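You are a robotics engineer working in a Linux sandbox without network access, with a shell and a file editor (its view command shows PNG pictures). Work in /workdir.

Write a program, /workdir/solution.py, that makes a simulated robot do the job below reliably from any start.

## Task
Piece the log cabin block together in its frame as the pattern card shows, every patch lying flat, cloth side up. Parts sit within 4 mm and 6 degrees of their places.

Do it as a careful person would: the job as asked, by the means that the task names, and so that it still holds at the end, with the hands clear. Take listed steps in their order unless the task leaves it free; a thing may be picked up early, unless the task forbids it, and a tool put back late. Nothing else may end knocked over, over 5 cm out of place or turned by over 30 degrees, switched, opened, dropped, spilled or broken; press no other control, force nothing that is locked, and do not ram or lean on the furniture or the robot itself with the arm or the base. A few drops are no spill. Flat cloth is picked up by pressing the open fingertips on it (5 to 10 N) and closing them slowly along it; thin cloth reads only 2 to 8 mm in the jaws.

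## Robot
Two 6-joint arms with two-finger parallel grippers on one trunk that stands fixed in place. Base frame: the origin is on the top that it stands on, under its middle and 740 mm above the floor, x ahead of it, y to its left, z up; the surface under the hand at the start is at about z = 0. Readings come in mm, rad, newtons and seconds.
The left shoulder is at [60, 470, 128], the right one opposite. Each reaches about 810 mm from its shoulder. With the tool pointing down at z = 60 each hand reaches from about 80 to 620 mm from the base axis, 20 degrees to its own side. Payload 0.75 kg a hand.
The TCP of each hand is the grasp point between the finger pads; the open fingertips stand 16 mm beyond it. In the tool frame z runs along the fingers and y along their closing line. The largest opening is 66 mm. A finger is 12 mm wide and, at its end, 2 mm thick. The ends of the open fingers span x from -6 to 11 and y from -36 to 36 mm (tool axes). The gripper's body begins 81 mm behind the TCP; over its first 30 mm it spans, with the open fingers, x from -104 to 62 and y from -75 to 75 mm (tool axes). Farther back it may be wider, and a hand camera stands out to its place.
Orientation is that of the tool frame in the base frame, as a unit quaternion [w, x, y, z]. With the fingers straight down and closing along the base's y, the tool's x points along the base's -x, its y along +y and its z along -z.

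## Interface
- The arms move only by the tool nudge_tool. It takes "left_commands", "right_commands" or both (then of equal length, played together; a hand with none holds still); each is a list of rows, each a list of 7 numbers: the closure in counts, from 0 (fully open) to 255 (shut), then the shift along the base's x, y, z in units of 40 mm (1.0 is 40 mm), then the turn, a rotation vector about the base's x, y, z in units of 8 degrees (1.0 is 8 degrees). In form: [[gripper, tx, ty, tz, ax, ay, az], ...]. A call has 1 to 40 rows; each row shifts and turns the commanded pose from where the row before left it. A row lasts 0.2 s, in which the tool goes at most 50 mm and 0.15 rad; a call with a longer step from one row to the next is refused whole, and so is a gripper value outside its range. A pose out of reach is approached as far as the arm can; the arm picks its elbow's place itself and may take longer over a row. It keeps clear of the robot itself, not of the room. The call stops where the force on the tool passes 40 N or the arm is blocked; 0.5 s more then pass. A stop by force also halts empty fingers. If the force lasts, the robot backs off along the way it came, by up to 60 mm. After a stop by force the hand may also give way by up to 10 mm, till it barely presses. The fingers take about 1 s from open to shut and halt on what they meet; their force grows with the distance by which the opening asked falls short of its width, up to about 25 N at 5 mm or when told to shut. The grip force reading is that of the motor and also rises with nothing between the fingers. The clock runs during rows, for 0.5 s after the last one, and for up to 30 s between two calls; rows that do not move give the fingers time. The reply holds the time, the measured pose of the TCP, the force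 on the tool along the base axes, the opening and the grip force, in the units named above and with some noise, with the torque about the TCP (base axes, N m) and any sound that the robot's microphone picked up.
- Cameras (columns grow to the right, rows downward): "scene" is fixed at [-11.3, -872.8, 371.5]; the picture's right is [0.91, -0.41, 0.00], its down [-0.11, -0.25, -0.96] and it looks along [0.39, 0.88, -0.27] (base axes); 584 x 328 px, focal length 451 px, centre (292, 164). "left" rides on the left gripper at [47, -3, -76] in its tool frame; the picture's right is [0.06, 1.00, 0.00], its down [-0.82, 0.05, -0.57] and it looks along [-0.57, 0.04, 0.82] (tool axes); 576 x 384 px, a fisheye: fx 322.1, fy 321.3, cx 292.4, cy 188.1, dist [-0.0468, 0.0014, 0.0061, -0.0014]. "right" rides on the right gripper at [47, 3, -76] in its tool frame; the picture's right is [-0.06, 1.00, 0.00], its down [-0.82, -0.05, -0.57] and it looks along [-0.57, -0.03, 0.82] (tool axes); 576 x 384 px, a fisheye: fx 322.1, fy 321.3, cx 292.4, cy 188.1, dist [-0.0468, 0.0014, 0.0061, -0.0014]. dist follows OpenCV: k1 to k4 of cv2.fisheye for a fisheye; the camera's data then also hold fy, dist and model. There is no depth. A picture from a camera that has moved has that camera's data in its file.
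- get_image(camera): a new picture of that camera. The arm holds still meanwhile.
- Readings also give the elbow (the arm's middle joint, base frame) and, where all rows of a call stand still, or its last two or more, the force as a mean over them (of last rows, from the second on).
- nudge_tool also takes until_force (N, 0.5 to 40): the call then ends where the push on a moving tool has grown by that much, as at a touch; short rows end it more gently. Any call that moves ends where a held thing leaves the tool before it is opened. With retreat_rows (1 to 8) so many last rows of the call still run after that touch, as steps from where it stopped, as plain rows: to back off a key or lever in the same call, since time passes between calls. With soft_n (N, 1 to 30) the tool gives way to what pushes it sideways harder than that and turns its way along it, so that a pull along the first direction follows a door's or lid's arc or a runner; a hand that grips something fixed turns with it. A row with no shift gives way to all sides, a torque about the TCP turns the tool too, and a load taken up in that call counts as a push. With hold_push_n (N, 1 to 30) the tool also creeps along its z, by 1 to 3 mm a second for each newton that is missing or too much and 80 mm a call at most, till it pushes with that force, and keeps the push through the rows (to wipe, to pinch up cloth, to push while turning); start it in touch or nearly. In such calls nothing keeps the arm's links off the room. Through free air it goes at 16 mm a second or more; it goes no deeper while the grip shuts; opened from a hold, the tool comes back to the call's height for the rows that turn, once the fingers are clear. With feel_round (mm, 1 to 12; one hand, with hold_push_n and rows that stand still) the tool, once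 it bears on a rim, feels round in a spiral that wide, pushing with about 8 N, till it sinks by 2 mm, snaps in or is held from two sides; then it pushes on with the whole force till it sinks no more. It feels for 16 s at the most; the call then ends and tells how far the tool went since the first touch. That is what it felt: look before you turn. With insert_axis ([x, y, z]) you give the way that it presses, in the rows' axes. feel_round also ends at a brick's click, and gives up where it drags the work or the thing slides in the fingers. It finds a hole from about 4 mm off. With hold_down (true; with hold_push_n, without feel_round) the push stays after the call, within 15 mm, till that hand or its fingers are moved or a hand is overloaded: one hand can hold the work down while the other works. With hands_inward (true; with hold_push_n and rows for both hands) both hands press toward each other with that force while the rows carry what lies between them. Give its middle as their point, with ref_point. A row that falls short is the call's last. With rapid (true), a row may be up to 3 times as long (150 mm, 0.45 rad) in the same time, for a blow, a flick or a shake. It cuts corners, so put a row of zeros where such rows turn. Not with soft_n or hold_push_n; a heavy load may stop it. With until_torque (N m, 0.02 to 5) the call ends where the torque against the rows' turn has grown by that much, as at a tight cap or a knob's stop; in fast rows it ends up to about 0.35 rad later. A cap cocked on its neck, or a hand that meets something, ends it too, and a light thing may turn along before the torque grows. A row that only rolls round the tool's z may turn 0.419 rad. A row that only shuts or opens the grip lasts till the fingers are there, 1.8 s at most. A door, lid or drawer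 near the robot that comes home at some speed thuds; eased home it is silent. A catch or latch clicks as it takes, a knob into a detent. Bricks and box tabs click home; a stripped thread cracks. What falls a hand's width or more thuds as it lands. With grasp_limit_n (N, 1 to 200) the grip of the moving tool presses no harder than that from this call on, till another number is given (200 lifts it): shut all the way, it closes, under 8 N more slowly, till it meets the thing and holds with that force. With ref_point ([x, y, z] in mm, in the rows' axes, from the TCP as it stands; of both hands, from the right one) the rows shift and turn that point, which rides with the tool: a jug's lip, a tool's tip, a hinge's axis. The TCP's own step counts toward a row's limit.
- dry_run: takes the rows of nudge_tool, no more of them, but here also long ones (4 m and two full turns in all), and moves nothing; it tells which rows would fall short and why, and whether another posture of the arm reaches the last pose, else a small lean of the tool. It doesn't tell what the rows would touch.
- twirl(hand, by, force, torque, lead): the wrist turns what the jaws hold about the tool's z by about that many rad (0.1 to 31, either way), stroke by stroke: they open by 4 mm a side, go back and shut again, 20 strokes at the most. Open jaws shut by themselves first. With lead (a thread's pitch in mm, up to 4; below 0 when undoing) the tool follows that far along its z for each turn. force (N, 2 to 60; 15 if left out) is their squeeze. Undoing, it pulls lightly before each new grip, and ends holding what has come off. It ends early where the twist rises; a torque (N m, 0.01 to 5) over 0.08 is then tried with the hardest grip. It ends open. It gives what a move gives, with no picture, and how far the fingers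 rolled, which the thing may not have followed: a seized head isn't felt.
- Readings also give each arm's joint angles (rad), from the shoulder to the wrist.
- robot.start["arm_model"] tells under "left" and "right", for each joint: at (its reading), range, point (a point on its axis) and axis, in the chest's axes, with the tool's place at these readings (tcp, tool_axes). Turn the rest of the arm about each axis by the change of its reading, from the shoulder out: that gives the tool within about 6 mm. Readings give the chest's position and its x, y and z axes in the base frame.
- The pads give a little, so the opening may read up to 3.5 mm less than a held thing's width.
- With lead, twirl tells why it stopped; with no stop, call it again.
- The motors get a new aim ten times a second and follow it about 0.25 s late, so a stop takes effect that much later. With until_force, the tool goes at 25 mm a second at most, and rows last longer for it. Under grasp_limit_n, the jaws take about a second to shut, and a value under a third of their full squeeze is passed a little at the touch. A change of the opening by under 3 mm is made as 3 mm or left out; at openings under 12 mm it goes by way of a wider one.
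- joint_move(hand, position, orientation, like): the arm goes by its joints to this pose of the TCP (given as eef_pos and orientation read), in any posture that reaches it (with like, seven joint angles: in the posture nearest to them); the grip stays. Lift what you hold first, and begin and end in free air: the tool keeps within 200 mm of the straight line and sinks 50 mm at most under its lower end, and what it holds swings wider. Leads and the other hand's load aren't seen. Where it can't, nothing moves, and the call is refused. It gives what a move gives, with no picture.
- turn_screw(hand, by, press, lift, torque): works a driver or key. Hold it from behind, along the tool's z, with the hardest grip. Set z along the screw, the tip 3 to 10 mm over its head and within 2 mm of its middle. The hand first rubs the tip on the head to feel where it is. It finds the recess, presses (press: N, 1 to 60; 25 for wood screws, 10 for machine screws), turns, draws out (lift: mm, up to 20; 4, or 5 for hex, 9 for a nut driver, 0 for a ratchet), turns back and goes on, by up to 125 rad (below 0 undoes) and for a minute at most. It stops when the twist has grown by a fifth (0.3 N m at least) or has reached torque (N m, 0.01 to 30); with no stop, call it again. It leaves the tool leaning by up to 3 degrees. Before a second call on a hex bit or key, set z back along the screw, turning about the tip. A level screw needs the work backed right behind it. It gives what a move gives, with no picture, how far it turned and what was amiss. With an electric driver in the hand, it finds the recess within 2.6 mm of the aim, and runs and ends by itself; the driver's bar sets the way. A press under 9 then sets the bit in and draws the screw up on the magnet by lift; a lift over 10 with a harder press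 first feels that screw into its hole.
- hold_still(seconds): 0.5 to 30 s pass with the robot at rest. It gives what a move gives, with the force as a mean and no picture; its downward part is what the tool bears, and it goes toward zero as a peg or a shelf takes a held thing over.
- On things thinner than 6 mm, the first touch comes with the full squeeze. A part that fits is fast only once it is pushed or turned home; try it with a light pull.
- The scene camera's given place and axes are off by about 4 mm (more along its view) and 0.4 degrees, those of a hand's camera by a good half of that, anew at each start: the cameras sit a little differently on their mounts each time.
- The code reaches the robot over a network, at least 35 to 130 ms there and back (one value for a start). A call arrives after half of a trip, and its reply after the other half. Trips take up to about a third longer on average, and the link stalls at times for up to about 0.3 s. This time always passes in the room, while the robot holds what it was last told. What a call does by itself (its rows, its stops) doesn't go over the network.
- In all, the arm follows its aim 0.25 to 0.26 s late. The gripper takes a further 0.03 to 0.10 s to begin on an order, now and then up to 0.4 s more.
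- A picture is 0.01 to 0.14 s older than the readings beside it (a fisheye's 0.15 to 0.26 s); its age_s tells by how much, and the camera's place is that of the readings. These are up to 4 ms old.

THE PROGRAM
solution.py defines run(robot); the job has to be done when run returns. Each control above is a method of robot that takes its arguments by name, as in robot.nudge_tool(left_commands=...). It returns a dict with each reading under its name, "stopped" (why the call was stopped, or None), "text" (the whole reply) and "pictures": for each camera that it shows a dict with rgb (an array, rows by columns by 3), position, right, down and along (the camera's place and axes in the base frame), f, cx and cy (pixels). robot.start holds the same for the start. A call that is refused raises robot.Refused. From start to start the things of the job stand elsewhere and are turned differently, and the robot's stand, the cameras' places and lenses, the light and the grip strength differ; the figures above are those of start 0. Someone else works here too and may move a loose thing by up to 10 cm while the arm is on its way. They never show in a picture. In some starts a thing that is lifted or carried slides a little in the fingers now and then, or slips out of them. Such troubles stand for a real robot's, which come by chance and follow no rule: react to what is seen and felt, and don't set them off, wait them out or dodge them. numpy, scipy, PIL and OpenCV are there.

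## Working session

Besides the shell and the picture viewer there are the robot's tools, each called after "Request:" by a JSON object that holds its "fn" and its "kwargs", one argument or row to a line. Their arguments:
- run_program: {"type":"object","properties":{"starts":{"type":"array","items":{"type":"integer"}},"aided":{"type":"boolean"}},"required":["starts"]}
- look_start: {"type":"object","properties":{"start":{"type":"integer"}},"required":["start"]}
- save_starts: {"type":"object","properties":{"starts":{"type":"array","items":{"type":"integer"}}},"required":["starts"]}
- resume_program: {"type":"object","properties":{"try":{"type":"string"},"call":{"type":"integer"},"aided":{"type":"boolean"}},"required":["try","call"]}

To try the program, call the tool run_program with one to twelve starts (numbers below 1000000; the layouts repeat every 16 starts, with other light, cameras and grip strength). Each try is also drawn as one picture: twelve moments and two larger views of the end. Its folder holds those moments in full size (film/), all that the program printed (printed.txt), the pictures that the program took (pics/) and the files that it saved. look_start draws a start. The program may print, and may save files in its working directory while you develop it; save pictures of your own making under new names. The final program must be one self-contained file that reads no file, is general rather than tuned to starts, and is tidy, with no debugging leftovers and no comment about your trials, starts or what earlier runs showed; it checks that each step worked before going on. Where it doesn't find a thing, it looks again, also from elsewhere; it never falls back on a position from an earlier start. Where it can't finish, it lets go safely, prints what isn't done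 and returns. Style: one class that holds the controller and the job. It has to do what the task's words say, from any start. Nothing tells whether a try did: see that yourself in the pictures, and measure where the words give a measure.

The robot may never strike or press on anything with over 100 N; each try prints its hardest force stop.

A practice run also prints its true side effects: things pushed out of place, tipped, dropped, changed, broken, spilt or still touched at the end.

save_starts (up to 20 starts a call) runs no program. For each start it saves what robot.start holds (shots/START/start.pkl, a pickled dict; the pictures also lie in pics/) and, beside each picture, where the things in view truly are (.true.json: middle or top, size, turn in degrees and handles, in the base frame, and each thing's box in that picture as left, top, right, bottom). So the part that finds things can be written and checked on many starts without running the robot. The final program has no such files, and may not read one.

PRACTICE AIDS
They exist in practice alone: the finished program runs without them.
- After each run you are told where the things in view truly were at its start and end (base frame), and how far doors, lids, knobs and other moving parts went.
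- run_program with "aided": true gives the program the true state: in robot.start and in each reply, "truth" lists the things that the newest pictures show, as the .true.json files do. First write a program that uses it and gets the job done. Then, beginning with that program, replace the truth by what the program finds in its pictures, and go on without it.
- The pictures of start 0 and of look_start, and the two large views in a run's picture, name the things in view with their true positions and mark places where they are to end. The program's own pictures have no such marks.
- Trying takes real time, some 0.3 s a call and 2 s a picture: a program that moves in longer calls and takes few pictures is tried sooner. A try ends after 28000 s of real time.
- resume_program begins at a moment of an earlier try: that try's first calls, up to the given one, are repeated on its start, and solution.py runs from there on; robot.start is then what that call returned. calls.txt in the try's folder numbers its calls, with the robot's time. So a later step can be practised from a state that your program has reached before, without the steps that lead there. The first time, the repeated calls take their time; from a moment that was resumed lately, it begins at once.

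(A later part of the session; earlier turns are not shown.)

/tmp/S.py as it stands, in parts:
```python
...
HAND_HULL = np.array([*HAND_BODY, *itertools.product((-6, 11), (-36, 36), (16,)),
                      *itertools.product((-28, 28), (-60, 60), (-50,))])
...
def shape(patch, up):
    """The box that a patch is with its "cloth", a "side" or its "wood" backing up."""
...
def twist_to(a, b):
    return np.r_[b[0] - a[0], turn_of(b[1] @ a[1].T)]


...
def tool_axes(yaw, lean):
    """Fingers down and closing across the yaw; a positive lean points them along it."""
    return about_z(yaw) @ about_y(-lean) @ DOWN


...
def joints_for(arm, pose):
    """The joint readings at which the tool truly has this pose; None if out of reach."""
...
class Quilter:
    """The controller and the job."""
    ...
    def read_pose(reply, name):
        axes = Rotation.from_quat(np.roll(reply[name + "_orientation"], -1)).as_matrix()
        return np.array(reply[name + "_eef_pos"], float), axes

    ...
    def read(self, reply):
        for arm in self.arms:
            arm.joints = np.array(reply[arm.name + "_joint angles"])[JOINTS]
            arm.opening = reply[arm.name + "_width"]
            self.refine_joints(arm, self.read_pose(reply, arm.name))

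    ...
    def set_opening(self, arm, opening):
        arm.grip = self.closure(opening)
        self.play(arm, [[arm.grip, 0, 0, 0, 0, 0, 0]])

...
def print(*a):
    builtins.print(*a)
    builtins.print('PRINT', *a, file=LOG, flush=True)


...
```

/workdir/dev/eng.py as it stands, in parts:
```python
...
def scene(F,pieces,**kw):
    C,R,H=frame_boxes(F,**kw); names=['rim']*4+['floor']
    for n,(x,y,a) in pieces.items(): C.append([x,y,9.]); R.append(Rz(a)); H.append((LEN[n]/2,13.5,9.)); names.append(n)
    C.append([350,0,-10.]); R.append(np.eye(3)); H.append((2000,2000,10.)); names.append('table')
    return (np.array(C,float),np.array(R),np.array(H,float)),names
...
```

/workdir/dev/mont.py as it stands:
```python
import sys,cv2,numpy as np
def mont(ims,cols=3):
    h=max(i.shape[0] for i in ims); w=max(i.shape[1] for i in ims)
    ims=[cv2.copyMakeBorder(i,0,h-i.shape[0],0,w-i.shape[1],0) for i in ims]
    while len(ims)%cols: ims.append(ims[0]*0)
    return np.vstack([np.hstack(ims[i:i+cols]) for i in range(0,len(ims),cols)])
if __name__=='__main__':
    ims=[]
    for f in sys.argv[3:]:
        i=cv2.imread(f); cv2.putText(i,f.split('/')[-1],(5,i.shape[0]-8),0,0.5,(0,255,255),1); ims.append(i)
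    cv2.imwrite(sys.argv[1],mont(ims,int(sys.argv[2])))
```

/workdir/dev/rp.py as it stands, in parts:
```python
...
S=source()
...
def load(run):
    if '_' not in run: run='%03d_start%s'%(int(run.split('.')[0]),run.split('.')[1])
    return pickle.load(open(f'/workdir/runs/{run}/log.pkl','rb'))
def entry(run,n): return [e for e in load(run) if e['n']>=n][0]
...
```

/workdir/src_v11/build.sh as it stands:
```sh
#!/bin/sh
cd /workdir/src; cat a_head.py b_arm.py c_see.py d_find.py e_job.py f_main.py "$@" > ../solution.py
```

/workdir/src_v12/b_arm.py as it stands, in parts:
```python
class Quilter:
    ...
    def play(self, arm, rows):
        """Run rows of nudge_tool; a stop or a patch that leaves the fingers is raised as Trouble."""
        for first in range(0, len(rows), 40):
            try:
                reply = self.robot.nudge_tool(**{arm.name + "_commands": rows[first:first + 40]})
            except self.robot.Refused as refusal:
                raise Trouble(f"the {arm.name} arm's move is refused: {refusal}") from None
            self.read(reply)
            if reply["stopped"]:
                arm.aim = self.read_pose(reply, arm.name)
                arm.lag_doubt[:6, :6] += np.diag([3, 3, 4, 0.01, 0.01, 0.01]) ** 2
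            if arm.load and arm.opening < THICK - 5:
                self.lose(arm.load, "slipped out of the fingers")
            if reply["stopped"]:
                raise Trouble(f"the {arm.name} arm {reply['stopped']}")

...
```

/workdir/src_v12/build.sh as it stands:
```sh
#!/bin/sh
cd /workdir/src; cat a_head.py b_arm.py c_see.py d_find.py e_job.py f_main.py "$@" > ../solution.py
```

View /workdir/pics/a.png

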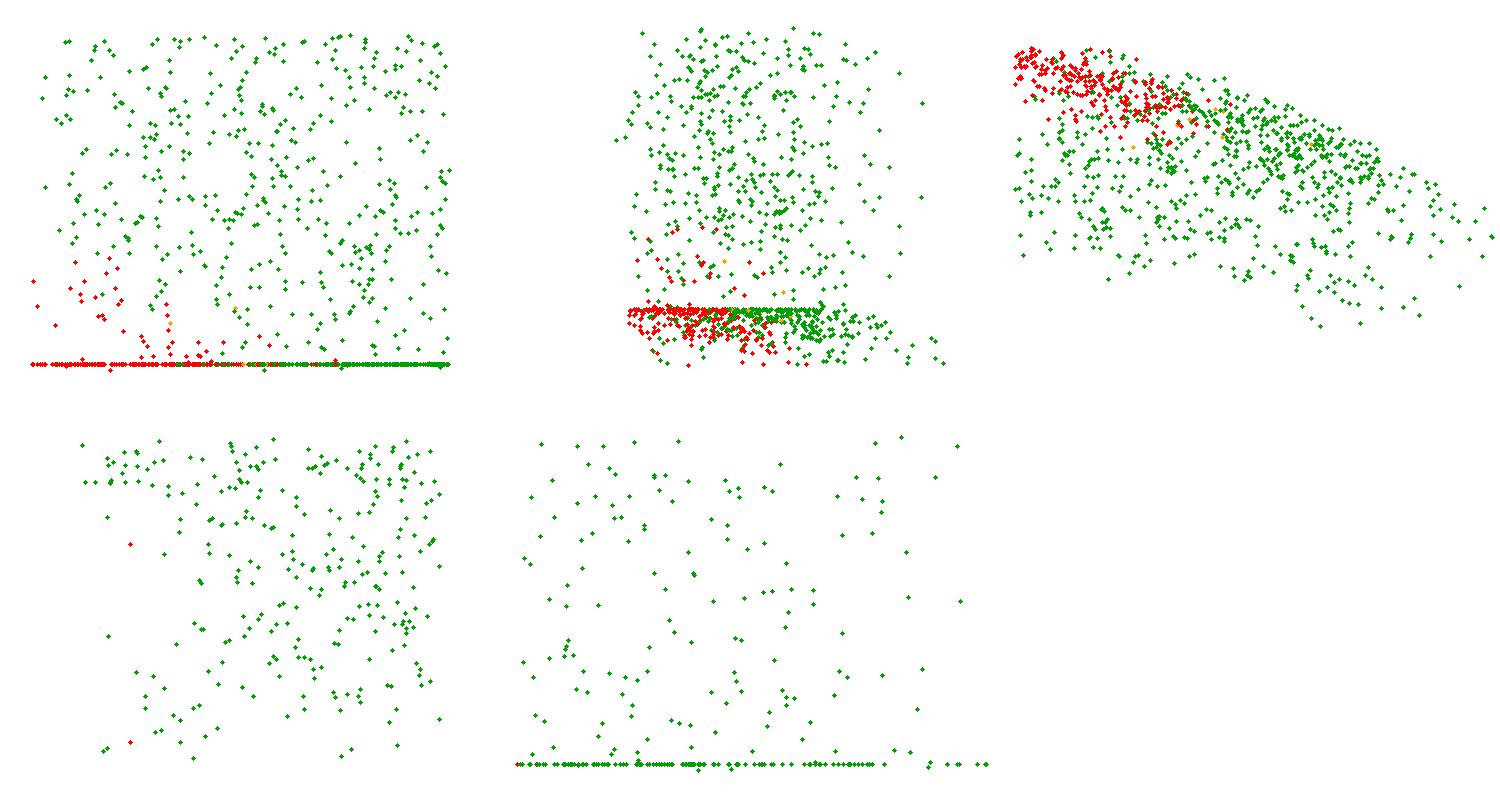

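```bash
cd /workdir/dev; cat > z3.py <<'P'
from rp import *
from scipy.optimize import minimize
np.set_printoptions(suppress=True, linewidth=200, precision=1)
out,arms=pickle.load(open('/workdir/runs/021_start15/dry.pkl','rb'))
P=[];R=[];Y=[]
for name,pose,j,room,t in out:
    a=arms[name=='right']; bad='fall short' in t
    if bad and 'no clear' not in t: continue
    if np.hypot(*(pose[0]-a.shoulder)[:2])>260: 
        if bad: print(name,pose[0],room,t[:150])
        continue
    P.append(pose[0]-a.shoulder*[1,1,0]); R.append(pose[1]); Y.append(bad)
P,R,Y=map(np.array,(P,R,Y)); print(len(Y),Y.sum())
def pts(L): return P[:,None]+np.einsum('nij,mj->nmi',R,L)
def fit(name,f,x0):
    best=None
    for k in range(4):
        x=np.array(x0,float)+np.random.randn(len(x0))*10*(k>0)
        for s in (8,3):
            x=minimize(lambda x:np.logaddexp(0,np.where(Y,1,-1)*f(x)/s).mean(),x,method='Powell',options=dict(xtol=.3,ftol=1e-4)).x
        d=f(x); l=np.logaddexp(0,np.where(Y,1,-1)*d/3).mean()
        if best is None or l<best[0]: best=l,x,d
    l,x,d=best; print(name,'loss %.3f'%l,x,'wrong',((d<0)!=Y).sum(),'worst bad',np.sort(d[Y])[-4:],'worst good',np.sort(d[~Y])[:4],flush=True)
def caps(X,z0,z1,dx=0): return np.linalg.norm(np.dstack([X[...,0]-dx,X[...,1],np.maximum(np.maximum(z0-X[...,2],X[...,2]-z1),0)]),axis=-1)
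H=pts(S.HAND_HULL)
fit('hull caps',lambda x:caps(H,x[0],x[1],x[2]).min(1)-x[3],[0,60,0,100])
def box(X,x):
    d=np.abs(X-[x[0],0,0])-[x[1],x[2],x[3]]; return np.linalg.norm(np.maximum(d,0),axis=-1)+np.minimum(d.max(-1),0)
fit('hull box',lambda x:box(H,x).min(1)-x[4],[0,60,60,60,40])
fit('2sph',lambda x:np.minimum(caps(pts(np.array([[x[4],y,x[5]] for y in (-x[6],x[6])])),x[0],x[1],x[2]).min(1)-x[3],caps(pts(np.array([[0,0,x[7]]])),x[0],x[1],x[2]).min(1)-x[8]),[0,60,0,100,0,-60,50,0,100])
P
python3 z3.py
```

```text
left [65.1 54.6 25. ] -7.9048116274299005 left hand would fall short: row 1 (row 1: the arm would meet the robot's body; short by 4.0 mm and 0.0 rad; no clear posture reaches the last pose fro
left [  65.3 -143.1   25. ] -14.068126241333758 left hand would fall short: row 1 (row 1: the arm would meet the robot's body; short by 58.0 mm and 0.14 rad; no clear posture reaches the last pose f
973 250
hull caps loss 0.074 [ -0.1   6.9   1.4 123.7] wrong 32 worst bad [4.3 4.3 5.3 7.5] worst good [-10.6 -10.4 -10.2  -9.5]
hull box loss 0.063 [-79.2 104.2  21.9  21.   93.3] wrong 22 worst bad [4.  4.2 5.3 5.7] worst good [-12.6 -10.3  -8.6  -7. ]
2sph loss 0.077 [174.3  -0.5   1.8 184.   -5.3 -72.6  17.3  -4.3 161.6] wrong 27 worst bad [ 7.9 10.  12.2 26.2] worst good [-8.7 -7.6 -7.  -6.4]
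```

```bash
cd /workdir/dev; python3 - <<'P'
import cv2,numpy as np,glob
a=cv2.imread('/workdir/runs/019_start15/pics/187_left.png'); b=cv2.imread(sorted(glob.glob('/workdir/shots/15/pics/*scene.png'))[0])
f=sorted(glob.glob('/workdir/runs/019_start15/film/*'))
print(f[-4:], a is None)
from rp import *
e=entry('19.15',187); a=cv2.imdecode(e['picture']['rgb'],1)[...,::-1]
c=cv2.imread(f[-1]); c=cv2.resize(c,(int(c.shape[1]*384/c.shape[0]),384))
cv2.imwrite('/workdir/pics/a.png',np.hstack([a,c]))
P
```

```text
['/workdir/runs/019_start15/film/08_453s.png', '/workdir/runs/019_start15/film/09_630s.png', '/workdir/runs/019_start15/film/10_738s.png', '/workdir/runs/019_start15/film/11_858s.png'] False
```

View /workdir/pics/a.png

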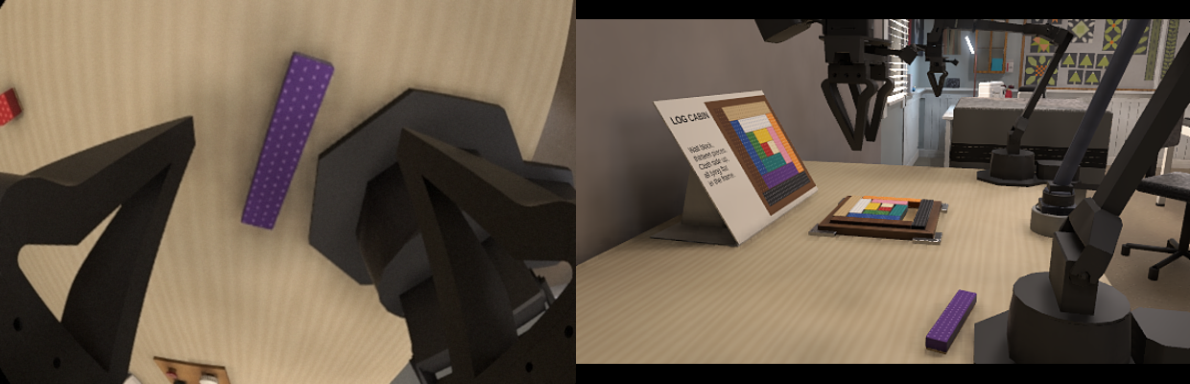

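```bash
cd /workdir/src; cat > x_run7.py <<'P'


def run(robot):
    q = Quilter(robot)
    rng = np.random.default_rng(1)
    out = []
    for arm in q.arms[:1]:
        n = 0
        while n < 500:
            r_, b = rng.uniform(115, 185), rng.uniform(-1.7, 0.7) * np.sign(arm.shoulder[1])
            xy = arm.shoulder[:2] + r_ * np.array([np.cos(b), np.sin(b)])
            pose = (np.r_[xy, rng.uniform(22, 70) if n % 2 else 28], tool_axes(rng.uniform(-np.pi, np.pi), np.radians(rng.uniform(-30, 30))))
            j = joints_for(arm, pose)
            if j is None or abs(j[5]) > 2.7:
                continue
            n += 1
            step = twist_to(q.read_pose(robot.start, arm.name), pose)
            rs = [robot.dry_run(**{arm.name + '_commands': [[g, *(step / np.repeat([40, np.radians(8)], 3)).tolist()]]})['text'] for g in ((0, 77, 255) if n < 60 else (77,))]
            out.append((arm.name, pose, j, q.room(arm, pose), rs))
    q.set_opening(arm, 0)
    out2 = []
    for name, pose, j, room, rs in out[:200]:
        step = twist_to(q.read_pose(robot.start, arm.name), pose)
        out2.append(robot.dry_run(**{arm.name + '_commands': [[255, *(step / np.repeat([40, np.radians(8)], 3)).tolist()]]})['text'])
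    pickle.dump((out, out2, q.arms), open('dry.pkl', 'wb'))
P
./build.sh x_dev1.py x_run7.py
```

```text
(no output)
```

Request:
{"fn": "run_program", "kwargs": {
  "starts": [15]
}}

```text
start 15: the program ran to its end; ended at 93 s after 819 calls; force stops 0; side effects: none; picture: runs/022_start15/film.png
truly, at the start (base frame, mm): red patch square middle [447.0, 376.0, 9.0], turned -75.0 degrees; cream patch square middle [534.0, -354.0, 9.0], turned -141.0 degrees; yellow patch strip middle [534.0, 251.0, 9.0], turned -63.0 degrees; green patch strip middle [475.0, -355.0, 9.0], turned 65.0 degrees; teal patch strip middle [209.0, -366.0, 9.0], turned -86.0 degrees; pink patch strip middle [544.0, 373.0, 9.0], turned 165.0 degrees; white patch strip middle [243.0, -162.0, 9.0], turned -17.0 degrees; blue patch strip middle [158.0, 30.0, 9.0], turned -78.0 degrees; purple patch strip middle [190.0, 420.0, 9.0], turned 76.0 degrees; orange patch strip middle [380.0, -339.0, 9.0], turned 82.0 degrees; beige patch strip middle [325.0, 284.0, 9.0], turned 26.0 degrees; brown patch strip middle [314.0, -227.0, 9.0], turned -2.0 degrees; black patch strip middle [261.0, 187.0, 9.0], turned -175.0 degrees; block frame middle [360.0, 5.0, 9.0], turned -90.0 degrees; pattern card middle [686.0, 10.0, 133.0], turned -92.0 degrees
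truly, at the end (base frame, mm): red patch square middle [447.0, 376.0, 9.0], turned -75.0 degrees; cream patch square middle [534.0, -354.0, 9.0], turned -141.0 degrees; yellow patch strip middle [534.0, 251.0, 9.0], turned -63.0 degrees; green patch strip middle [475.0, -355.0, 9.0], turned 65.0 degrees; teal patch strip middle [209.0, -366.0, 9.0], turned -86.0 degrees; pink patch strip middle [544.0, 373.0, 9.0], turned 165.0 degrees; white patch strip middle [243.0, -162.0, 9.0], turned -17.0 degrees; blue patch strip middle [158.0, 30.0, 9.0], turned -78.0 degrees; purple patch strip middle [190.0, 420.0, 9.0], turned 76.0 degrees; orange patch strip middle [380.0, -339.0, 9.0], turned 82.0 degrees; beige patch strip middle [325.0, 284.0, 9.0], turned 26.0 degrees; brown patch strip middle [314.0, -227.0, 9.0], turned -2.0 degrees; black patch strip middle [261.0, 187.0, 9.0], turned -175.0 degrees; block frame middle [360.0, 5.0, 9.0], turned -90.0 degrees; pattern card middle [686.0, 10.0, 133.0], turned -92.0 degrees
```

```bash
cd /workdir/dev; cat > z3.py <<'P'
from rp import *
from scipy.optimize import minimize
np.set_printoptions(suppress=True, linewidth=200, precision=1)
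out,out2,arms=pickle.load(open('/workdir/runs/022_start15/dry.pkl','rb'))
print('grip matters in rows',sum(len(set(('short' in t) for t in o[4]))>1 for o in out[:59]))
print('shut: differs',sum(('short' in o[4][-1])!=('short' in t) for o,t in zip(out,out2)), 'bad',sum('short' in t for t in out2),sum('short' in o[4][-1] for o in out[:200]))
data=[(o[0],o[1],o[4][-1]) for o in out]+[(o[0],o[1],o[4]) for o in pickle.load(open('/workdir/runs/021_start15/dry.pkl','rb'))[0]]
def prep(data):
    global P,R,Y
    P=[];R=[];Y=[]
    for name,pose,t in data:
        a=arms[name=='right']; bad='fall short' in t
        if bad and 'no clear' not in t or np.hypot(*(pose[0]-a.shoulder)[:2])>210: continue
        P.append(pose[0]-a.shoulder*[1,1,0]); R.append(pose[1]); Y.append(bad)
    P,R,Y=map(np.array,(P,R,Y)); print(len(Y),Y.sum())
def pts(L): return P[:,None]+np.einsum('nij,mj->nmi',R,L)
def fit(name,f,x0):
    best=None
    for k in range(3):
        x=np.array(x0,float)+np.random.randn(len(x0))*8*(k>0)
        for s in (6,2):
            x=minimize(lambda x:np.logaddexp(0,np.where(Y,1,-1)*f(x)/s).mean(),x,method='Powell',options=dict(xtol=.3,ftol=1e-4)).x
        d=f(x); l=np.logaddexp(0,np.where(Y,1,-1)*d/2).mean()
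        if best is None or l<best[0]: best=l,x,d
    l,x,d=best; print(name,'loss %.3f'%l,x,'wrong',((d<0)!=Y).sum(),'worst bad',np.sort(d[Y])[-4:],'worst good',np.sort(d[~Y])[:4],flush=True)
def cyl(X,r,h,dx=0):
    d=np.dstack([np.hypot(X[...,0]-dx,X[...,1])-r,X[...,2]-h]); return np.linalg.norm(np.maximum(d,0),axis=-1)+np.minimum(d.max(-1),0)
def tips(w,z=16): return pts(np.array([(x,y,z) for x in (-2,9) for y in np.linspace(-w,w,5)]))
for d in (data,[(o[0],o[1],t) for o,t in zip(out,out2)]):
    prep(d)
    B=pts(S.HAND_HULL[np.r_[0:len(S.HAND_BODY),-4:0]])
    fit('sphere tips',lambda x:np.linalg.norm(tips(x[0])-[0,0,x[1]],axis=-1).min(1)-x[2],[30,0,120])
    fit('cyl',lambda x:np.minimum(cyl(tips(x[0]),x[1],x[2]).min(1)-x[3],cyl(B,x[4],x[5]).min(1)-x[3]),[30,105,20,20,60,80])
    H=pts(S.HAND_HULL)
    fit('hull',lambda x:np.minimum(cyl(H,x[0],x[1]).min(1),cyl(H,x[2],x[3]).min(1)),[125,40,80,100])
P
python3 z3.py
```

```text
grip matters in rows 0
shut: differs 62 bad 83 145
1216 598
sphere tips loss 0.515 [ 35.5 -44.6 151.5] wrong 120 worst bad [46.9 48.  51.1 54.4] worst good [-31.8 -28.1 -24.3 -23.1]
cyl loss 0.145 [42.2 89.9 56.6 28.2 84.3 62.7] wrong 61 worst bad [ 6.6  6.7  6.8 10.6] worst good [-16.1 -10.9 -10.5 -10.4]
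hull loss 0.132 [121.5  55.9 108.9  85.7] wrong 54 worst bad [6.7 8.2 8.2 9.3] worst good [-17.7 -15.9  -9.1  -8.3]
193 76
sphere tips loss 0.730 [  -1.8 -133.   207.5] wrong 32 worst bad [13.2 14.1 17.5 20.9] worst good [-25.3 -21.7 -15.4 -13.2]
cyl loss 0.320 [  33.  -250.  -138.6  388.6 -235.9 -145.8] wrong 22 worst bad [ 5.   7.5  7.8 11.3] worst good [-9.7 -8.6 -7.8 -6. ]
hull loss 0.404 [106.5  34.6  68.8 112.4] wrong 24 worst bad [ 7.6  9.  18.2 19. ] worst good [-12.6  -6.9  -5.3  -5. ]
```

```bash
cd /workdir/dev; python3 - <<'P'
s=open('z3.py').read().split('for d in (data,')[0]
s+='''
def hand(o): return np.array([*S.HAND_BODY,*[(x,s*(o/2+y),z) for xs,y,z in (((-2,10),3,16),((-14,20),15,-17),((-28,28),27,-50)) for x in xs for s in (-1,1)]])
prep(data); H1=pts(hand(66)); Y1=Y
prep([(o[0],o[1],t) for o,t in zip(out,out2)]); H=np.vstack([H1,pts(hand(0))]); Y=np.r_[Y1,Y]
r,z=np.hypot(H[...,0],H[...,1]),H[...,2]
fit('max',lambda x:np.maximum(r-x[0],z-x[1]).min(1),[120,70])
fit('cone',lambda x:np.maximum(r-x[0]+z*x[2]/100,z-x[1]).min(1),[120,70,10])
for R_,H_ in((120,80),(115,85),(118,85),(120,85),(122,85)):
    d=np.maximum(r-R_,z-H_).min(1); print(R_,H_,'bad passed (room>6)',(Y&(d>6)).sum(),np.sort(d[Y])[-5:],'good refused',(~Y&(d<6)).sum(),(~Y).sum())
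'''
open('z4.py','w').write(s)
P
python3 z4.py
```

```text
grip matters in rows 0
shut: differs 62 bad 83 145
1216 598
193 76
max loss 0.133 [111.3  84. ] wrong 72 worst bad [4.3 5.4 8.7 9.9] worst good [-10.7 -10.4 -10.3  -8.7]
cone loss 0.132 [110.3  84.1  -1.4] wrong 72 worst bad [4.4 5.4 8.8 9.8] worst good [-10.7 -10.3  -9.5  -8.7]
120 80 bad passed (room>6) 0 [1.4 1.6 1.8 2.6 2.7] good refused 191 735
115 85 bad passed (room>6) 1 [0.6 2.7 4.4 5.  6.6] good refused 160 735
118 85 bad passed (room>6) 0 [0.6 2.  2.2 3.4 3.6] good refused 191 735
120 85 bad passed (room>6) 0 [-0.   0.2  0.6  1.4  1.6] good refused 211 735
122 85 bad passed (room>6) 0 [-1.8 -1.6 -1.4 -0.6 -0.4] good refused 233 735
```

```bash
cd /workdir/dev; cat ed.py; grep -n "HAND_HULL\|self.hull\|self.room\|self.strain\|FOOT" ../src/[a-f]_*.py | cut -c1-170
```

```text
def sub(fn, pairs):
    fn='/workdir/src/'+fn; s=open(fn).read()
    for a,b in pairs:
        assert s.count(a)==1,(fn,a,s.count(a))
        s=s.replace(a,b)
    open(fn,'w').write(s)
def between(fn, a, b, new):
    fn='/workdir/src/'+fn; s=open(fn).read()
    assert s.count(a)==1,(fn,a,s.count(a))
    i=s.index(a); j=s.index(b,i+1) if b else len(s)
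    open(fn,'w').write(s[:i]+new+s[j:])
../src/a_head.py:37:FOOT, TABLE_REACH = 110.0, 680.0        # the radius of an arm's foot; how far aside patches are sought
../src/a_head.py:54:HAND_HULL = np.array([*HAND_BODY, *itertools.product((-6, 11), (-36, 36), (16,)),
../src/b_arm.py:124:            return HAND_HULL
../src/b_arm.py:125:        return np.vstack([HAND_HULL, carry(arm.load.pose, corners(arm.load.half))])
../src/b_arm.py:129:        points = carry(pose, self.hull(arm))
../src/b_arm.py:142:        free = -np.inf if joints is None else self.room(arm, pose)
../src/b_arm.py:185:        low = carry(tool, self.hull(arm))[:, 2].min()
../src/b_arm.py:191:        hull, ends = self.hull(arm), [self.tool(arm), tool_pose(arm, goal, arm.errors)]
../src/b_arm.py:196:        needed = min(15, *(self.room(arm, end) - 2 for end in ends))
../src/b_arm.py:210:                if all(self.room(arm, tool_pose(arm, joints, arm.errors)) > needed for joints in path):
../src/c_see.py:251:            if joints is not None and carry(pose, HAND_HULL)[:, 2].min() > CARRY_HEIGHT:
../src/c_see.py:254:                        + 0.5 * self.strain(arm, pose, 30) + 0.2 * np.abs(joints - arm.joints).max()
../src/d_find.py:40:        foot = np.min([np.hypot(*(places - arm.shoulder)[:, :2].T) for arm in self.arms], axis=0) < FOOT
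../src/e_job.py:36:        strain = self.strain(arm, tool, 6)
../src/e_job.py:273:        end = min((1, -1), key=lambda end: self.strain(arm, tipped(end, 0, 0, THICK), 0))
../src/e_job.py:296:        options = [(self.strain(arm, pressing(axes, 0), 6) + (lean / 0.26) ** 2 + (arm is not self.active)
```

```bash
cd /workdir/dev; cat > z5.py <<'P'
import pickle,numpy as np,sys
np.set_printoptions(suppress=True, linewidth=200, precision=2)
R=pickle.load(open('/tmp/tr1.pkl','rb'))
print(len(R), sum(len(r[3]) for r in R))
for c,true,t,T in R:
    d=[np.linalg.norm(x['pose'][0]-true) for x in T]; i=int(np.argmin(d)); 
    print(c[0],c[1],c[2][0],'pt',np.hypot(*(c[3]-true)[:2]).round(),'z',t['centre'][2],'tilt',t['tilt'],len(T),'nearest %.1f'%d[i],T[i]['up'],'%.2f'%T[i]['cost'], {k:v for k,v in t.items() if k not in('name','centre','size','yaw','tilt','box','foot')} if 0 else '')
print(t)
P
python3 z5.py
```

```text
87 2235
17.2 beige 47 pt 2.0 z 9.0 tilt 0 34 nearest 1.5 cloth 0.11 
17.2 black 67 pt 6.0 z 28.0 tilt 85 24 nearest 1.1 side 0.20 
17.2 black 83 pt 140.0 z 28.0 tilt 85 13 nearest 1.5 side 0.21 
17.2 black 123 pt 2.0 z 28.0 tilt 85 25 nearest 1.2 side 0.19 
17.2 black 169 pt 7.0 z 9.0 tilt 0 23 nearest 0.8 cloth 0.15 
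17.2 beige 260 pt 7.0 z 26.0 tilt 16 36 nearest 1.2 wood 0.12 
17.2 purple 338 pt 7.0 z 9.0 tilt 180 6 nearest 2.7 wood 0.18 
17.2 purple 366 pt 20.0 z 9.0 tilt 180 6 nearest 2.4 wood 0.16 
17.2 purple 394 pt 3.0 z 14.0 tilt 90 11 nearest 1.1 side 0.28 
17.2 purple 421 pt 5.0 z 9.0 tilt 0 28 nearest 1.6 side 0.36 
17.2 blue 457 pt 11.0 z 9.0 tilt 0 27 nearest 0.7 cloth 0.16 
17.2 green 582 pt 3.0 z 9.0 tilt 0 36 nearest 0.6 side 0.27 
17.2 cream 653 pt 9.0 z 35.0 tilt 0 49 nearest 0.8 cloth 0.20 
17.2 red 702 pt 7.0 z 35.0 tilt 0 46 nearest 0.3 cloth 0.21 
17.2 red 1025 pt 36.0 z 35.0 tilt 0 33 nearest 0.4 cloth 0.25 
17.2 red 1324 pt 32.0 z 35.0 tilt 0 45 nearest 1.2 cloth 0.28 
17.3 orange 48 pt 1.0 z 9.0 tilt 0 16 nearest 0.6 cloth 0.14 
17.3 blue 59 pt 4.0 z 9.0 tilt 0 27 nearest 1.0 side 0.29 
17.3 pink 69 pt 103.0 z 9.0 tilt 0 15 nearest 1.4 cloth 0.13 
17.3 teal 80 pt 2.0 z 9.0 tilt 0 29 nearest 0.7 side 0.35 
17.3 brown 149 pt 4.0 z 23.0 tilt 4 38 nearest 1.1 side 0.26 
17.3 orange 226 pt 6.0 z 9.0 tilt 0 18 nearest 1.1 side 0.37 
17.3 purple 273 pt 44.0 z 9.0 tilt 0 17 nearest 0.8 cloth 0.21 
17.3 blue 318 pt 4.0 z 35.0 tilt 0 11 nearest 1.0 side 0.31 
17.3 brown 344 pt 3.0 z 17.0 tilt 0 20 nearest 2.1 cloth 0.50 
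17.3 brown 382 pt 157.0 z 17.0 tilt 0 27 nearest 3.9 cloth 0.49 
17.3 brown 399 pt 93.0 z 17.0 tilt 0 25 nearest 1.4 cloth 0.40 
17.3 brown 414 pt 63.0 z 17.0 tilt 0 20 nearest 2.0 cloth 0.29 
17.3 blue 595 pt 8.0 z 35.0 tilt 0 31 nearest 0.6 cloth 0.29 
17.3 blue 637 pt 60.0 z 35.0 tilt 0 31 nearest 1.6 side 0.57 
17.3 blue 671 pt 11.0 z 35.0 tilt 0 19 nearest 0.2 cloth 0.29 
17.3 blue 709 pt 111.0 z 35.0 tilt 0 15 nearest 3.3 side 0.67 
17.6 beige 47 pt 2.0 z 9.0 tilt 0 46 nearest 1.8 wood 0.10 
17.6 black 69 pt 5.0 z 17.0 tilt 0 25 nearest 1.5 cloth 0.22 
17.6 brown 187 pt 7.0 z 17.0 tilt 0 38 nearest 0.8 cloth 0.14 
17.6 orange 265 pt 6.0 z 22.0 tilt 29 28 nearest 1.8 cloth 0.17 
17.6 blue 351 pt 4.0 z 35.0 tilt 0 24 nearest 1.1 side 0.38 
17.6 blue 635 pt 26.0 z 35.0 tilt 0 25 nearest 0.4 side 0.50 
17.6 white 696 pt 51.0 z 23.0 tilt 16 32 nearest 1.5 cloth 0.25 
17.6 pink 765 pt 3.0 z 35.0 tilt 0 24 nearest 0.6 cloth 0.12 
17.6 pink 983 pt 43.0 z 35.0 tilt 0 37 nearest 0.6 cloth 0.11 
18.0 beige 45 pt 3.0 z 9.0 tilt 0 35 nearest 3.0 cloth 0.12 
18.0 teal 56 pt 5.0 z 9.0 tilt 0 31 nearest 2.7 side 0.31 
18.0 black 75 pt 20.0 z 13.0 tilt 157 12 nearest 2.1 side 0.58 
18.0 black 104 pt 2.0 z 14.0 tilt 90 18 nearest 1.4 side 0.14 
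18.0 black 133 pt 6.0 z 9.0 tilt 0 28 nearest 2.8 cloth 0.13 
18.0 orange 256 pt 42.0 z 15.0 tilt 131 13 nearest 7.8 side 0.30 
18.0 orange 272 pt 10.0 z 15.0 tilt 131 26 nearest 2.1 side 0.26 
18.0 orange 280 pt 199.0 z 15.0 tilt 131 7 nearest 81.1 cloth 0.82 
18.0 orange 311 pt 161.0 z 15.0 tilt 131 7 nearest 79.9 cloth 0.82 
18.0 teal 1562 pt 2.0 z 9.0 tilt 0 42 nearest 2.4 side 0.29 
18.0 cream 1738 pt 29.0 z 9.0 tilt 0 44 nearest 1.9 cloth 0.19 
18.3 orange 48 pt 5.0 z 9.0 tilt 0 17 nearest 0.4 cloth 0.14 
18.3 blue 59 pt 3.0 z 9.0 tilt 0 21 nearest 0.6 cloth 0.24 
18.3 pink 69 pt 104.0 z 9.0 tilt 0 15 nearest 1.5 cloth 0.13 
18.3 teal 80 pt 2.0 z 9.0 tilt 0 24 nearest 0.7 side 0.43 
18.3 brown 146 pt 4.0 z 27.0 tilt 88 34 nearest 1.5 side 0.19 
18.3 brown 196 pt 11.0 z 9.0 tilt 180 6 nearest 1.6 wood 0.13 
18.3 brown 225 pt 22.0 z 9.0 tilt 180 12 nearest 1.1 wood 0.15 
18.3 brown 309 pt 4.0 z 14.0 tilt 90 25 nearest 0.4 side 0.13 
18.3 brown 336 pt 6.0 z 9.0 tilt 0 44 nearest 1.2 cloth 0.12 
18.3 brown 354 pt 59.0 z 9.0 tilt 180 11 nearest 2.8 wood 0.15 
18.3 brown 381 pt 3.0 z 14.0 tilt 90 20 nearest 0.5 side 0.20 
18.3 brown 408 pt 4.0 z 9.0 tilt 0 25 nearest 0.3 side 0.24 
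18.3 orange 480 pt 2.0 z 9.0 tilt 0 19 nearest 0.8 cloth 0.20 
18.3 white 578 pt 3.0 z 17.0 tilt 0 43 nearest 0.8 cloth 0.12 
18.3 pink 624 pt 40.0 z 28.0 tilt 15 32 nearest 4.5 side 0.49 
18.3 pink 632 pt 4.0 z 28.0 tilt 15 31 nearest 0.5 cloth 0.14 
18.3 teal 678 pt 89.0 z 9.0 tilt 180 6 nearest 2.1 wood 0.22 
18.3 teal 706 pt 9.0 z 16.0 tilt 128 6 nearest 4.0 wood 0.34 
18.3 teal 735 pt 1.0 z 14.0 tilt 90 16 nearest 1.7 side 0.44 
18.3 teal 764 pt 4.0 z 9.0 tilt 0 23 nearest 1.2 cloth 0.31 
18.4 beige 45 pt 4.0 z 9.0 tilt 0 32 nearest 1.3 cloth 0.09 
18.4 orange 56 pt 1.0 z 9.0 tilt 0 23 nearest 0.7 cloth 0.15 
18.4 purple 204 pt 92.0 z 9.0 tilt 0 21 nearest 1.1 side 0.38 
18.4 purple 225 pt 41.0 z 27.0 tilt 15 27 nearest 4.6 cloth 0.39 
18.4 purple 233 pt 143.0 z 27.0 tilt 15 8 nearest 6.6 cloth 0.48 
18.4 purple 250 pt 95.0 z 27.0 tilt 15 8 nearest 4.2 cloth 0.40 
18.4 white 354 pt 51.0 z 24.0 tilt 16 34 nearest 1.7 cloth 0.44 
18.4 white 362 pt 4.0 z 24.0 tilt 16 44 nearest 0.9 cloth 0.14 
18.4 pink 414 pt 9.0 z 17.0 tilt 0 45 nearest 1.2 cloth 0.14 
18.4 teal 485 pt 3.0 z 35.0 tilt 0 24 nearest 0.5 cloth 0.32 
18.4 yellow 557 pt 2.0 z 35.0 tilt 0 39 nearest 0.4 cloth 0.14 
18.4 red 629 pt 20.0 z 9.0 tilt 0 44 nearest 1.1 cloth 0.22 
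16.1 beige 173 pt 29.0 z 27.0 tilt 7 49 nearest 0.9 cloth 0.12 
16.6 yellow 74 pt 1.0 z 14.0 tilt 90 21 nearest 2.6 side 0.25 
16.6 beige 109 pt 4.0 z 14.0 tilt 90 43 nearest 1.4 side 0.13 
{'name': 'beige patch strip', 'centre': [344.0, 179.0, 14.0], 'size': [167.0, 27.0, 18.0], 'yaw': 179.0, 'tilt': 90, 'foot_top_z': [0.0, 27.0]}
```

```bash
cd /workdir/dev; cat > z6.py <<'P'
import pickle,numpy as np,sys
from scipy.optimize import minimize
np.set_printoptions(suppress=True, linewidth=200, precision=2)
R=pickle.load(open(sys.argv[1] if len(sys.argv)>1 else '/tmp/tr1.pkl','rb'))
def tilt(x):
    n={'cloth':x['pose'][1][:,2],'side':x['pose'][1][:,1],'wood':-x['pose'][1][:,2]}[x['up']]; return np.degrees(np.arccos(n[2]))
def good(x,true,t):
    yaw=np.degrees(np.arctan2(x['pose'][1][1,0],x['pose'][1][0,0])); per=90 if t['size'][0]<30 else 180
    return np.linalg.norm(x['pose'][0]-true)<7 and abs(tilt(x)-t['tilt'])<25 and abs((yaw-t['yaw']+per/2)%per-per/2)<10
def feats(x):
    g=x['gaps']; ev=x['ev']
    return [x['cost'], min(np.maximum(-g-2,0).mean(),8)/10, max(g.min()-3,0)/10, x['belied'], -(ev[:,0]@ev[:,1])/ev[:,1].sum(), x['c0'], x['up']=='wood',x['up']=='side']
F=[np.array([feats(x) for x in T],float) for c,true,t,T in R]; G=[np.array([good(x,true,t) for x in T]) for c,true,t,T in R]
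def show(w,lim,all_=False):
    bad=0; A=[];B=[]
    for (c,true,t,T),f,g in zip(R,F,G):
        s=f@w; i=s.argmin(); bg=s[g].min() if g.any() else np.nan; bb=s[~g].min(); A.append(bg); B.append(bb)
        if all_ or not g[i] and s[i]<lim or bg>lim-.05 or bb-bg<.06:
            j=np.where(g,9,s).argmin(); k=np.where(g,s,9).argmin()
            print('%s %-6s %4d tilt %3d z %2d'%(c[0],c[1],c[2][0],t['tilt'],t['centre'][2]),'OK ' if g[i] else 'BAD','good %.2f'%bg,T[k]['up'],f[k][:6] if g.any() else '','| other %.2f'%bb,T[j]['up'],'d%.0f t%.0f'%(np.linalg.norm(T[j]['pose'][0]-true),tilt(T[j])),f[j][:6])
    A,B=np.array(A),np.array(B); print('good',np.nanquantile(A,[.1,.5,.8,.9,.95,1]),'other',np.quantile(B,[0,.05,.1,.2,.5]))
def loss(w):
    L=0
    for f,g in zip(F,G):
        e=np.exp(-np.r_[f@w[:-1],w[-1]]); L-=np.log((e[:-1][g].sum() if g.any() else e[-1])/e.sum()+1e-9)
        if g.any(): L-=.3*np.log(e[-1]/e[np.r_[~g&(f[:,0]>-1),True]].sum()+1e-9)
    return L+.002*w@w
if __name__=='__main__':
    r=minimize(loss,np.r_[np.ones(8),3]); print(r.fun,r.x); w=r.x/r.x[0]; print(w); show(w[:-1],w[-1]+.1)
P
python3 z6.py
```

```text
25.793364250910667 [16.97  6.41  0.23  7.19  6.45  0.08  3.21  5.57  7.21]
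[1.   0.38 0.01 0.42 0.38 0.   0.19 0.33 0.42]
17.2 beige   260 tilt  16 z 26 OK  good -0.02 cloth [ 0.11  0.    0.    0.   -0.35  0.73] | other 0.03 cloth d8 t11 [ 0.15  0.    0.    0.   -0.32  0.9 ]
18.3 pink    624 tilt  15 z 28 OK  good 0.27 cloth [ 0.36  0.2   0.    0.   -0.46  0.61] | other 0.27 cloth d9 t4 [ 0.35  0.22  0.    0.   -0.44  0.44]
18.3 teal    706 tilt 128 z 16 BAD good nan cloth  | other 0.48 wood d13 t172 [0.17 0.15 0.   0.   0.15 0.45]
18.3 teal    735 tilt  90 z 14 OK  good 0.53 side [ 0.31  0.    0.    0.   -0.29  0.42] | other 0.62 side d9 t132 [ 0.33  0.    0.25  0.   -0.11  0.55]
18.4 purple  225 tilt  15 z 27 BAD good 0.28 cloth [ 0.39  0.02  0.    0.   -0.33  0.78] | other 0.26 cloth d9 t11 [ 0.35  0.    0.    0.   -0.25  0.65]
18.4 white   354 tilt  16 z 24 OK  good 0.49 cloth [ 0.44  0.17  0.    0.   -0.04  0.75] | other 0.49 cloth d12 t17 [ 0.56  0.    0.    0.   -0.19  0.82]
16.6 beige   109 tilt  90 z 14 OK  good 0.34 side [ 0.12  0.    0.    0.   -0.3   0.47] | other 0.40 wood d3 t150 [ 0.25  0.    0.    0.   -0.11  0.35]
good [-0.    0.12  0.34  0.39  0.44  0.53] other [0.03 0.33 0.38 0.46 0.65]
```

```bash
cd /workdir/dev; cat > z7.py <<'P'
from z6 import *
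for w in ([1,.4,0,.4,.4,0,.1,.2],[1,.4,0.1,.4,.5,0,.15,.2],[1,.4,0.1,.4,.5,0.1,.15,.2]):
    w=np.array(w); print('\n',w); show(w,.55)
    for up in ('cloth','side','wood'):
        A=[(f@w)[g].min() for (c,true,t,T),f,g in zip(R,F,G) if g.any() and T[np.where(g,f@w,9).argmin()]['up']==up]
        far=[min([s for s,x in zip(f@w,T) if x['up']==up and np.linalg.norm(x['pose'][0]-true)>25],default=9) for (c,true,t,T),f,g in zip(R,F,G)]
        near=[min([s for s,x,k in zip(f@w,T,g) if x['up']==up and abs(tilt(x)-t['tilt'])>35 and np.linalg.norm(x['pose'][0]-true)<25],default=9) for (c,true,t,T),f,g in zip(R,F,G)]
        print(up,len(A),'good top',np.sort(A)[-8:],'far low',np.sort(far)[:6],'wrong face low',np.sort(near)[:6])
P
python3 z7.py
```

```text
 [1.  0.4 0.  0.4 0.4 0.  0.1 0.2]
17.2 beige   260 tilt  16 z 26 OK  good -0.03 cloth [ 0.11  0.    0.    0.   -0.35  0.73] | other 0.02 cloth d8 t11 [ 0.15  0.    0.    0.   -0.32  0.9 ]
17.3 blue    637 tilt   0 z 35 BAD good nan cloth  | other 0.53 cloth d12 t22 [ 0.66  0.    0.    0.   -0.33  0.65]
18.0 orange  256 tilt 131 z 15 BAD good nan cloth  | other 0.46 side d8 t134 [ 0.3   0.16  0.    0.   -0.26  0.82]
18.3 pink    624 tilt  15 z 28 OK  good 0.26 cloth [ 0.36  0.2   0.    0.   -0.46  0.61] | other 0.26 cloth d9 t4 [ 0.35  0.22  0.    0.   -0.44  0.44]
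18.3 teal    706 tilt 128 z 16 BAD good nan cloth  | other 0.39 wood d13 t172 [0.17 0.15 0.   0.   0.15 0.45]
18.4 purple  225 tilt  15 z 27 BAD good 0.27 cloth [ 0.39  0.02  0.    0.   -0.33  0.78] | other 0.25 cloth d9 t11 [ 0.35  0.    0.    0.   -0.25  0.65]
18.4 white   354 tilt  16 z 24 BAD good 0.49 cloth [ 0.44  0.17  0.    0.   -0.04  0.75] | other 0.49 cloth d12 t17 [ 0.56  0.    0.    0.   -0.19  0.82]
16.6 beige   109 tilt  90 z 14 OK  good 0.21 side [ 0.12  0.    0.    0.   -0.3   0.47] | other 0.26 side d6 t64 [ 0.15  0.    0.    0.   -0.22  0.49]
good [-0.01  0.11  0.24  0.29  0.39  0.49] other [0.02 0.27 0.32 0.37 0.56]
cloth 63 good top [0.26 0.27 0.29 0.38 0.43 0.44 0.45 0.49] far low [0.53 0.62 0.63 0.64 0.68 0.68] wrong face low [0.51 0.56 0.72 0.73 0.74 0.81]
side 12 good top [0.21 0.22 0.22 0.23 0.27 0.29 0.31 0.4 ] far low [0.49 0.56 0.56 0.61 0.62 0.62] wrong face low [0.21 0.31 0.34 0.34 0.34 0.35]
wood 7 good top [0.23 0.23 0.23 0.24 0.25 0.25 0.3 ] far low [0.51 0.53 0.54 0.56 0.56 0.59] wrong face low [0.3  0.32 0.33 0.34 0.39 0.46]

 [1.   0.4  0.1  0.4  0.5  0.   0.15 0.2 ]
17.2 beige   260 tilt  16 z 26 OK  good -0.06 cloth [ 0.11  0.    0.    0.   -0.35  0.73] | other -0.01 cloth d8 t11 [ 0.15  0.    0.    0.   -0.32  0.9 ]
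17.3 blue    637 tilt   0 z 35 BAD good nan cloth  | other 0.50 cloth d12 t22 [ 0.66  0.    0.    0.   -0.33  0.65]
18.0 orange  256 tilt 131 z 15 BAD good nan cloth  | other 0.43 side d8 t134 [ 0.3   0.16  0.    0.   -0.26  0.82]
18.3 pink    624 tilt  15 z 28 OK  good 0.22 cloth [ 0.36  0.2   0.    0.   -0.46  0.61] | other 0.22 cloth d9 t4 [ 0.35  0.22  0.    0.   -0.44  0.44]
18.3 teal    706 tilt 128 z 16 BAD good nan cloth  | other 0.46 wood d13 t172 [0.17 0.15 0.   0.   0.15 0.45]
18.4 purple  225 tilt  15 z 27 BAD good 0.24 cloth [ 0.39  0.02  0.    0.   -0.33  0.78] | other 0.23 cloth d9 t11 [ 0.35  0.    0.    0.   -0.25  0.65]
18.4 white   354 tilt  16 z 24 BAD good 0.49 cloth [ 0.44  0.17  0.    0.   -0.04  0.75] | other 0.47 cloth d12 t17 [ 0.56  0.    0.    0.   -0.19  0.82]
good [-0.04  0.1   0.24  0.29  0.37  0.49] other [-0.01  0.24  0.3   0.34  0.56]
cloth 63 good top [0.24 0.24 0.26 0.34 0.41 0.42 0.43 0.49] far low [0.53 0.63 0.64 0.69 0.69 0.7 ] wrong face low [0.53 0.55 0.74 0.74 0.77 0.8 ]
side 12 good top [0.17 0.18 0.18 0.2  0.23 0.26 0.26 0.37] far low [0.48 0.55 0.56 0.6  0.63 0.67] wrong face low [0.15 0.24 0.3  0.3  0.31 0.32]
wood 7 good top [0.27 0.28 0.28 0.28 0.3  0.3  0.36] far low [0.59 0.6  0.6  0.61 0.61 0.65] wrong face low [0.34 0.34 0.34 0.35 0.46 0.5 ]

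 [1.   0.4  0.1  0.4  0.5  0.1  0.15 0.2 ]
18.0 orange  256 tilt 131 z 15 BAD good nan cloth  | other 0.51 side d8 t134 [ 0.3   0.16  0.    0.   -0.26  0.82]
18.3 pink    624 tilt  15 z 28 BAD good 0.28 cloth [ 0.36  0.2   0.    0.   -0.46  0.61] | other 0.26 cloth d9 t4 [ 0.35  0.22  0.    0.   -0.44  0.44]
18.3 teal    706 tilt 128 z 16 BAD good nan cloth  | other 0.50 wood d13 t172 [0.17 0.15 0.   0.   0.15 0.45]
18.4 purple  225 tilt  15 z 27 BAD good 0.31 cloth [ 0.39  0.02  0.    0.   -0.33  0.78] | other 0.29 cloth d9 t11 [ 0.35  0.    0.    0.   -0.25  0.65]
18.4 purple  233 tilt  15 z 27 OK  good 0.57 cloth [ 0.48  0.    0.05  0.   -0.1   1.35] | other 0.88 wood d91 t175 [0.51 0.   0.01 0.   0.3  0.69]
18.4 purple  250 tilt  15 z 27 OK  good 0.55 cloth [ 0.4   0.    0.    0.33 -0.22  1.28] | other 1.00 wood d128 t173 [0.56 0.08 0.   0.   0.35 0.81]
18.4 white   354 tilt  16 z 24 BAD good 0.56 cloth [ 0.44  0.17  0.    0.   -0.04  0.75] | other 0.55 cloth d12 t17 [ 0.56  0.    0.    0.   -0.19  0.82]
good [-0.01  0.15  0.3   0.36  0.45  0.57] other [0.08 0.29 0.34 0.42 0.63]
cloth 63 good top [0.28 0.31 0.31 0.39 0.46 0.55 0.56 0.57] far low [0.65 0.68 0.74 0.76 0.77 0.79] wrong face low [0.59 0.65 0.83 0.85 0.86 0.91]
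side 12 good top [0.21 0.22 0.22 0.23 0.29 0.36 0.4  0.41] far low [0.55 0.64 0.65 0.73 0.75 0.76] wrong face low [0.24 0.31 0.36 0.38 0.38 0.38]
wood 7 good top [0.33 0.33 0.35 0.36 0.36 0.36 0.45] far low [0.66 0.66 0.68 0.68 0.69 0.72] wrong face low [0.38 0.43 0.45 0.45 0.5  0.58]
```

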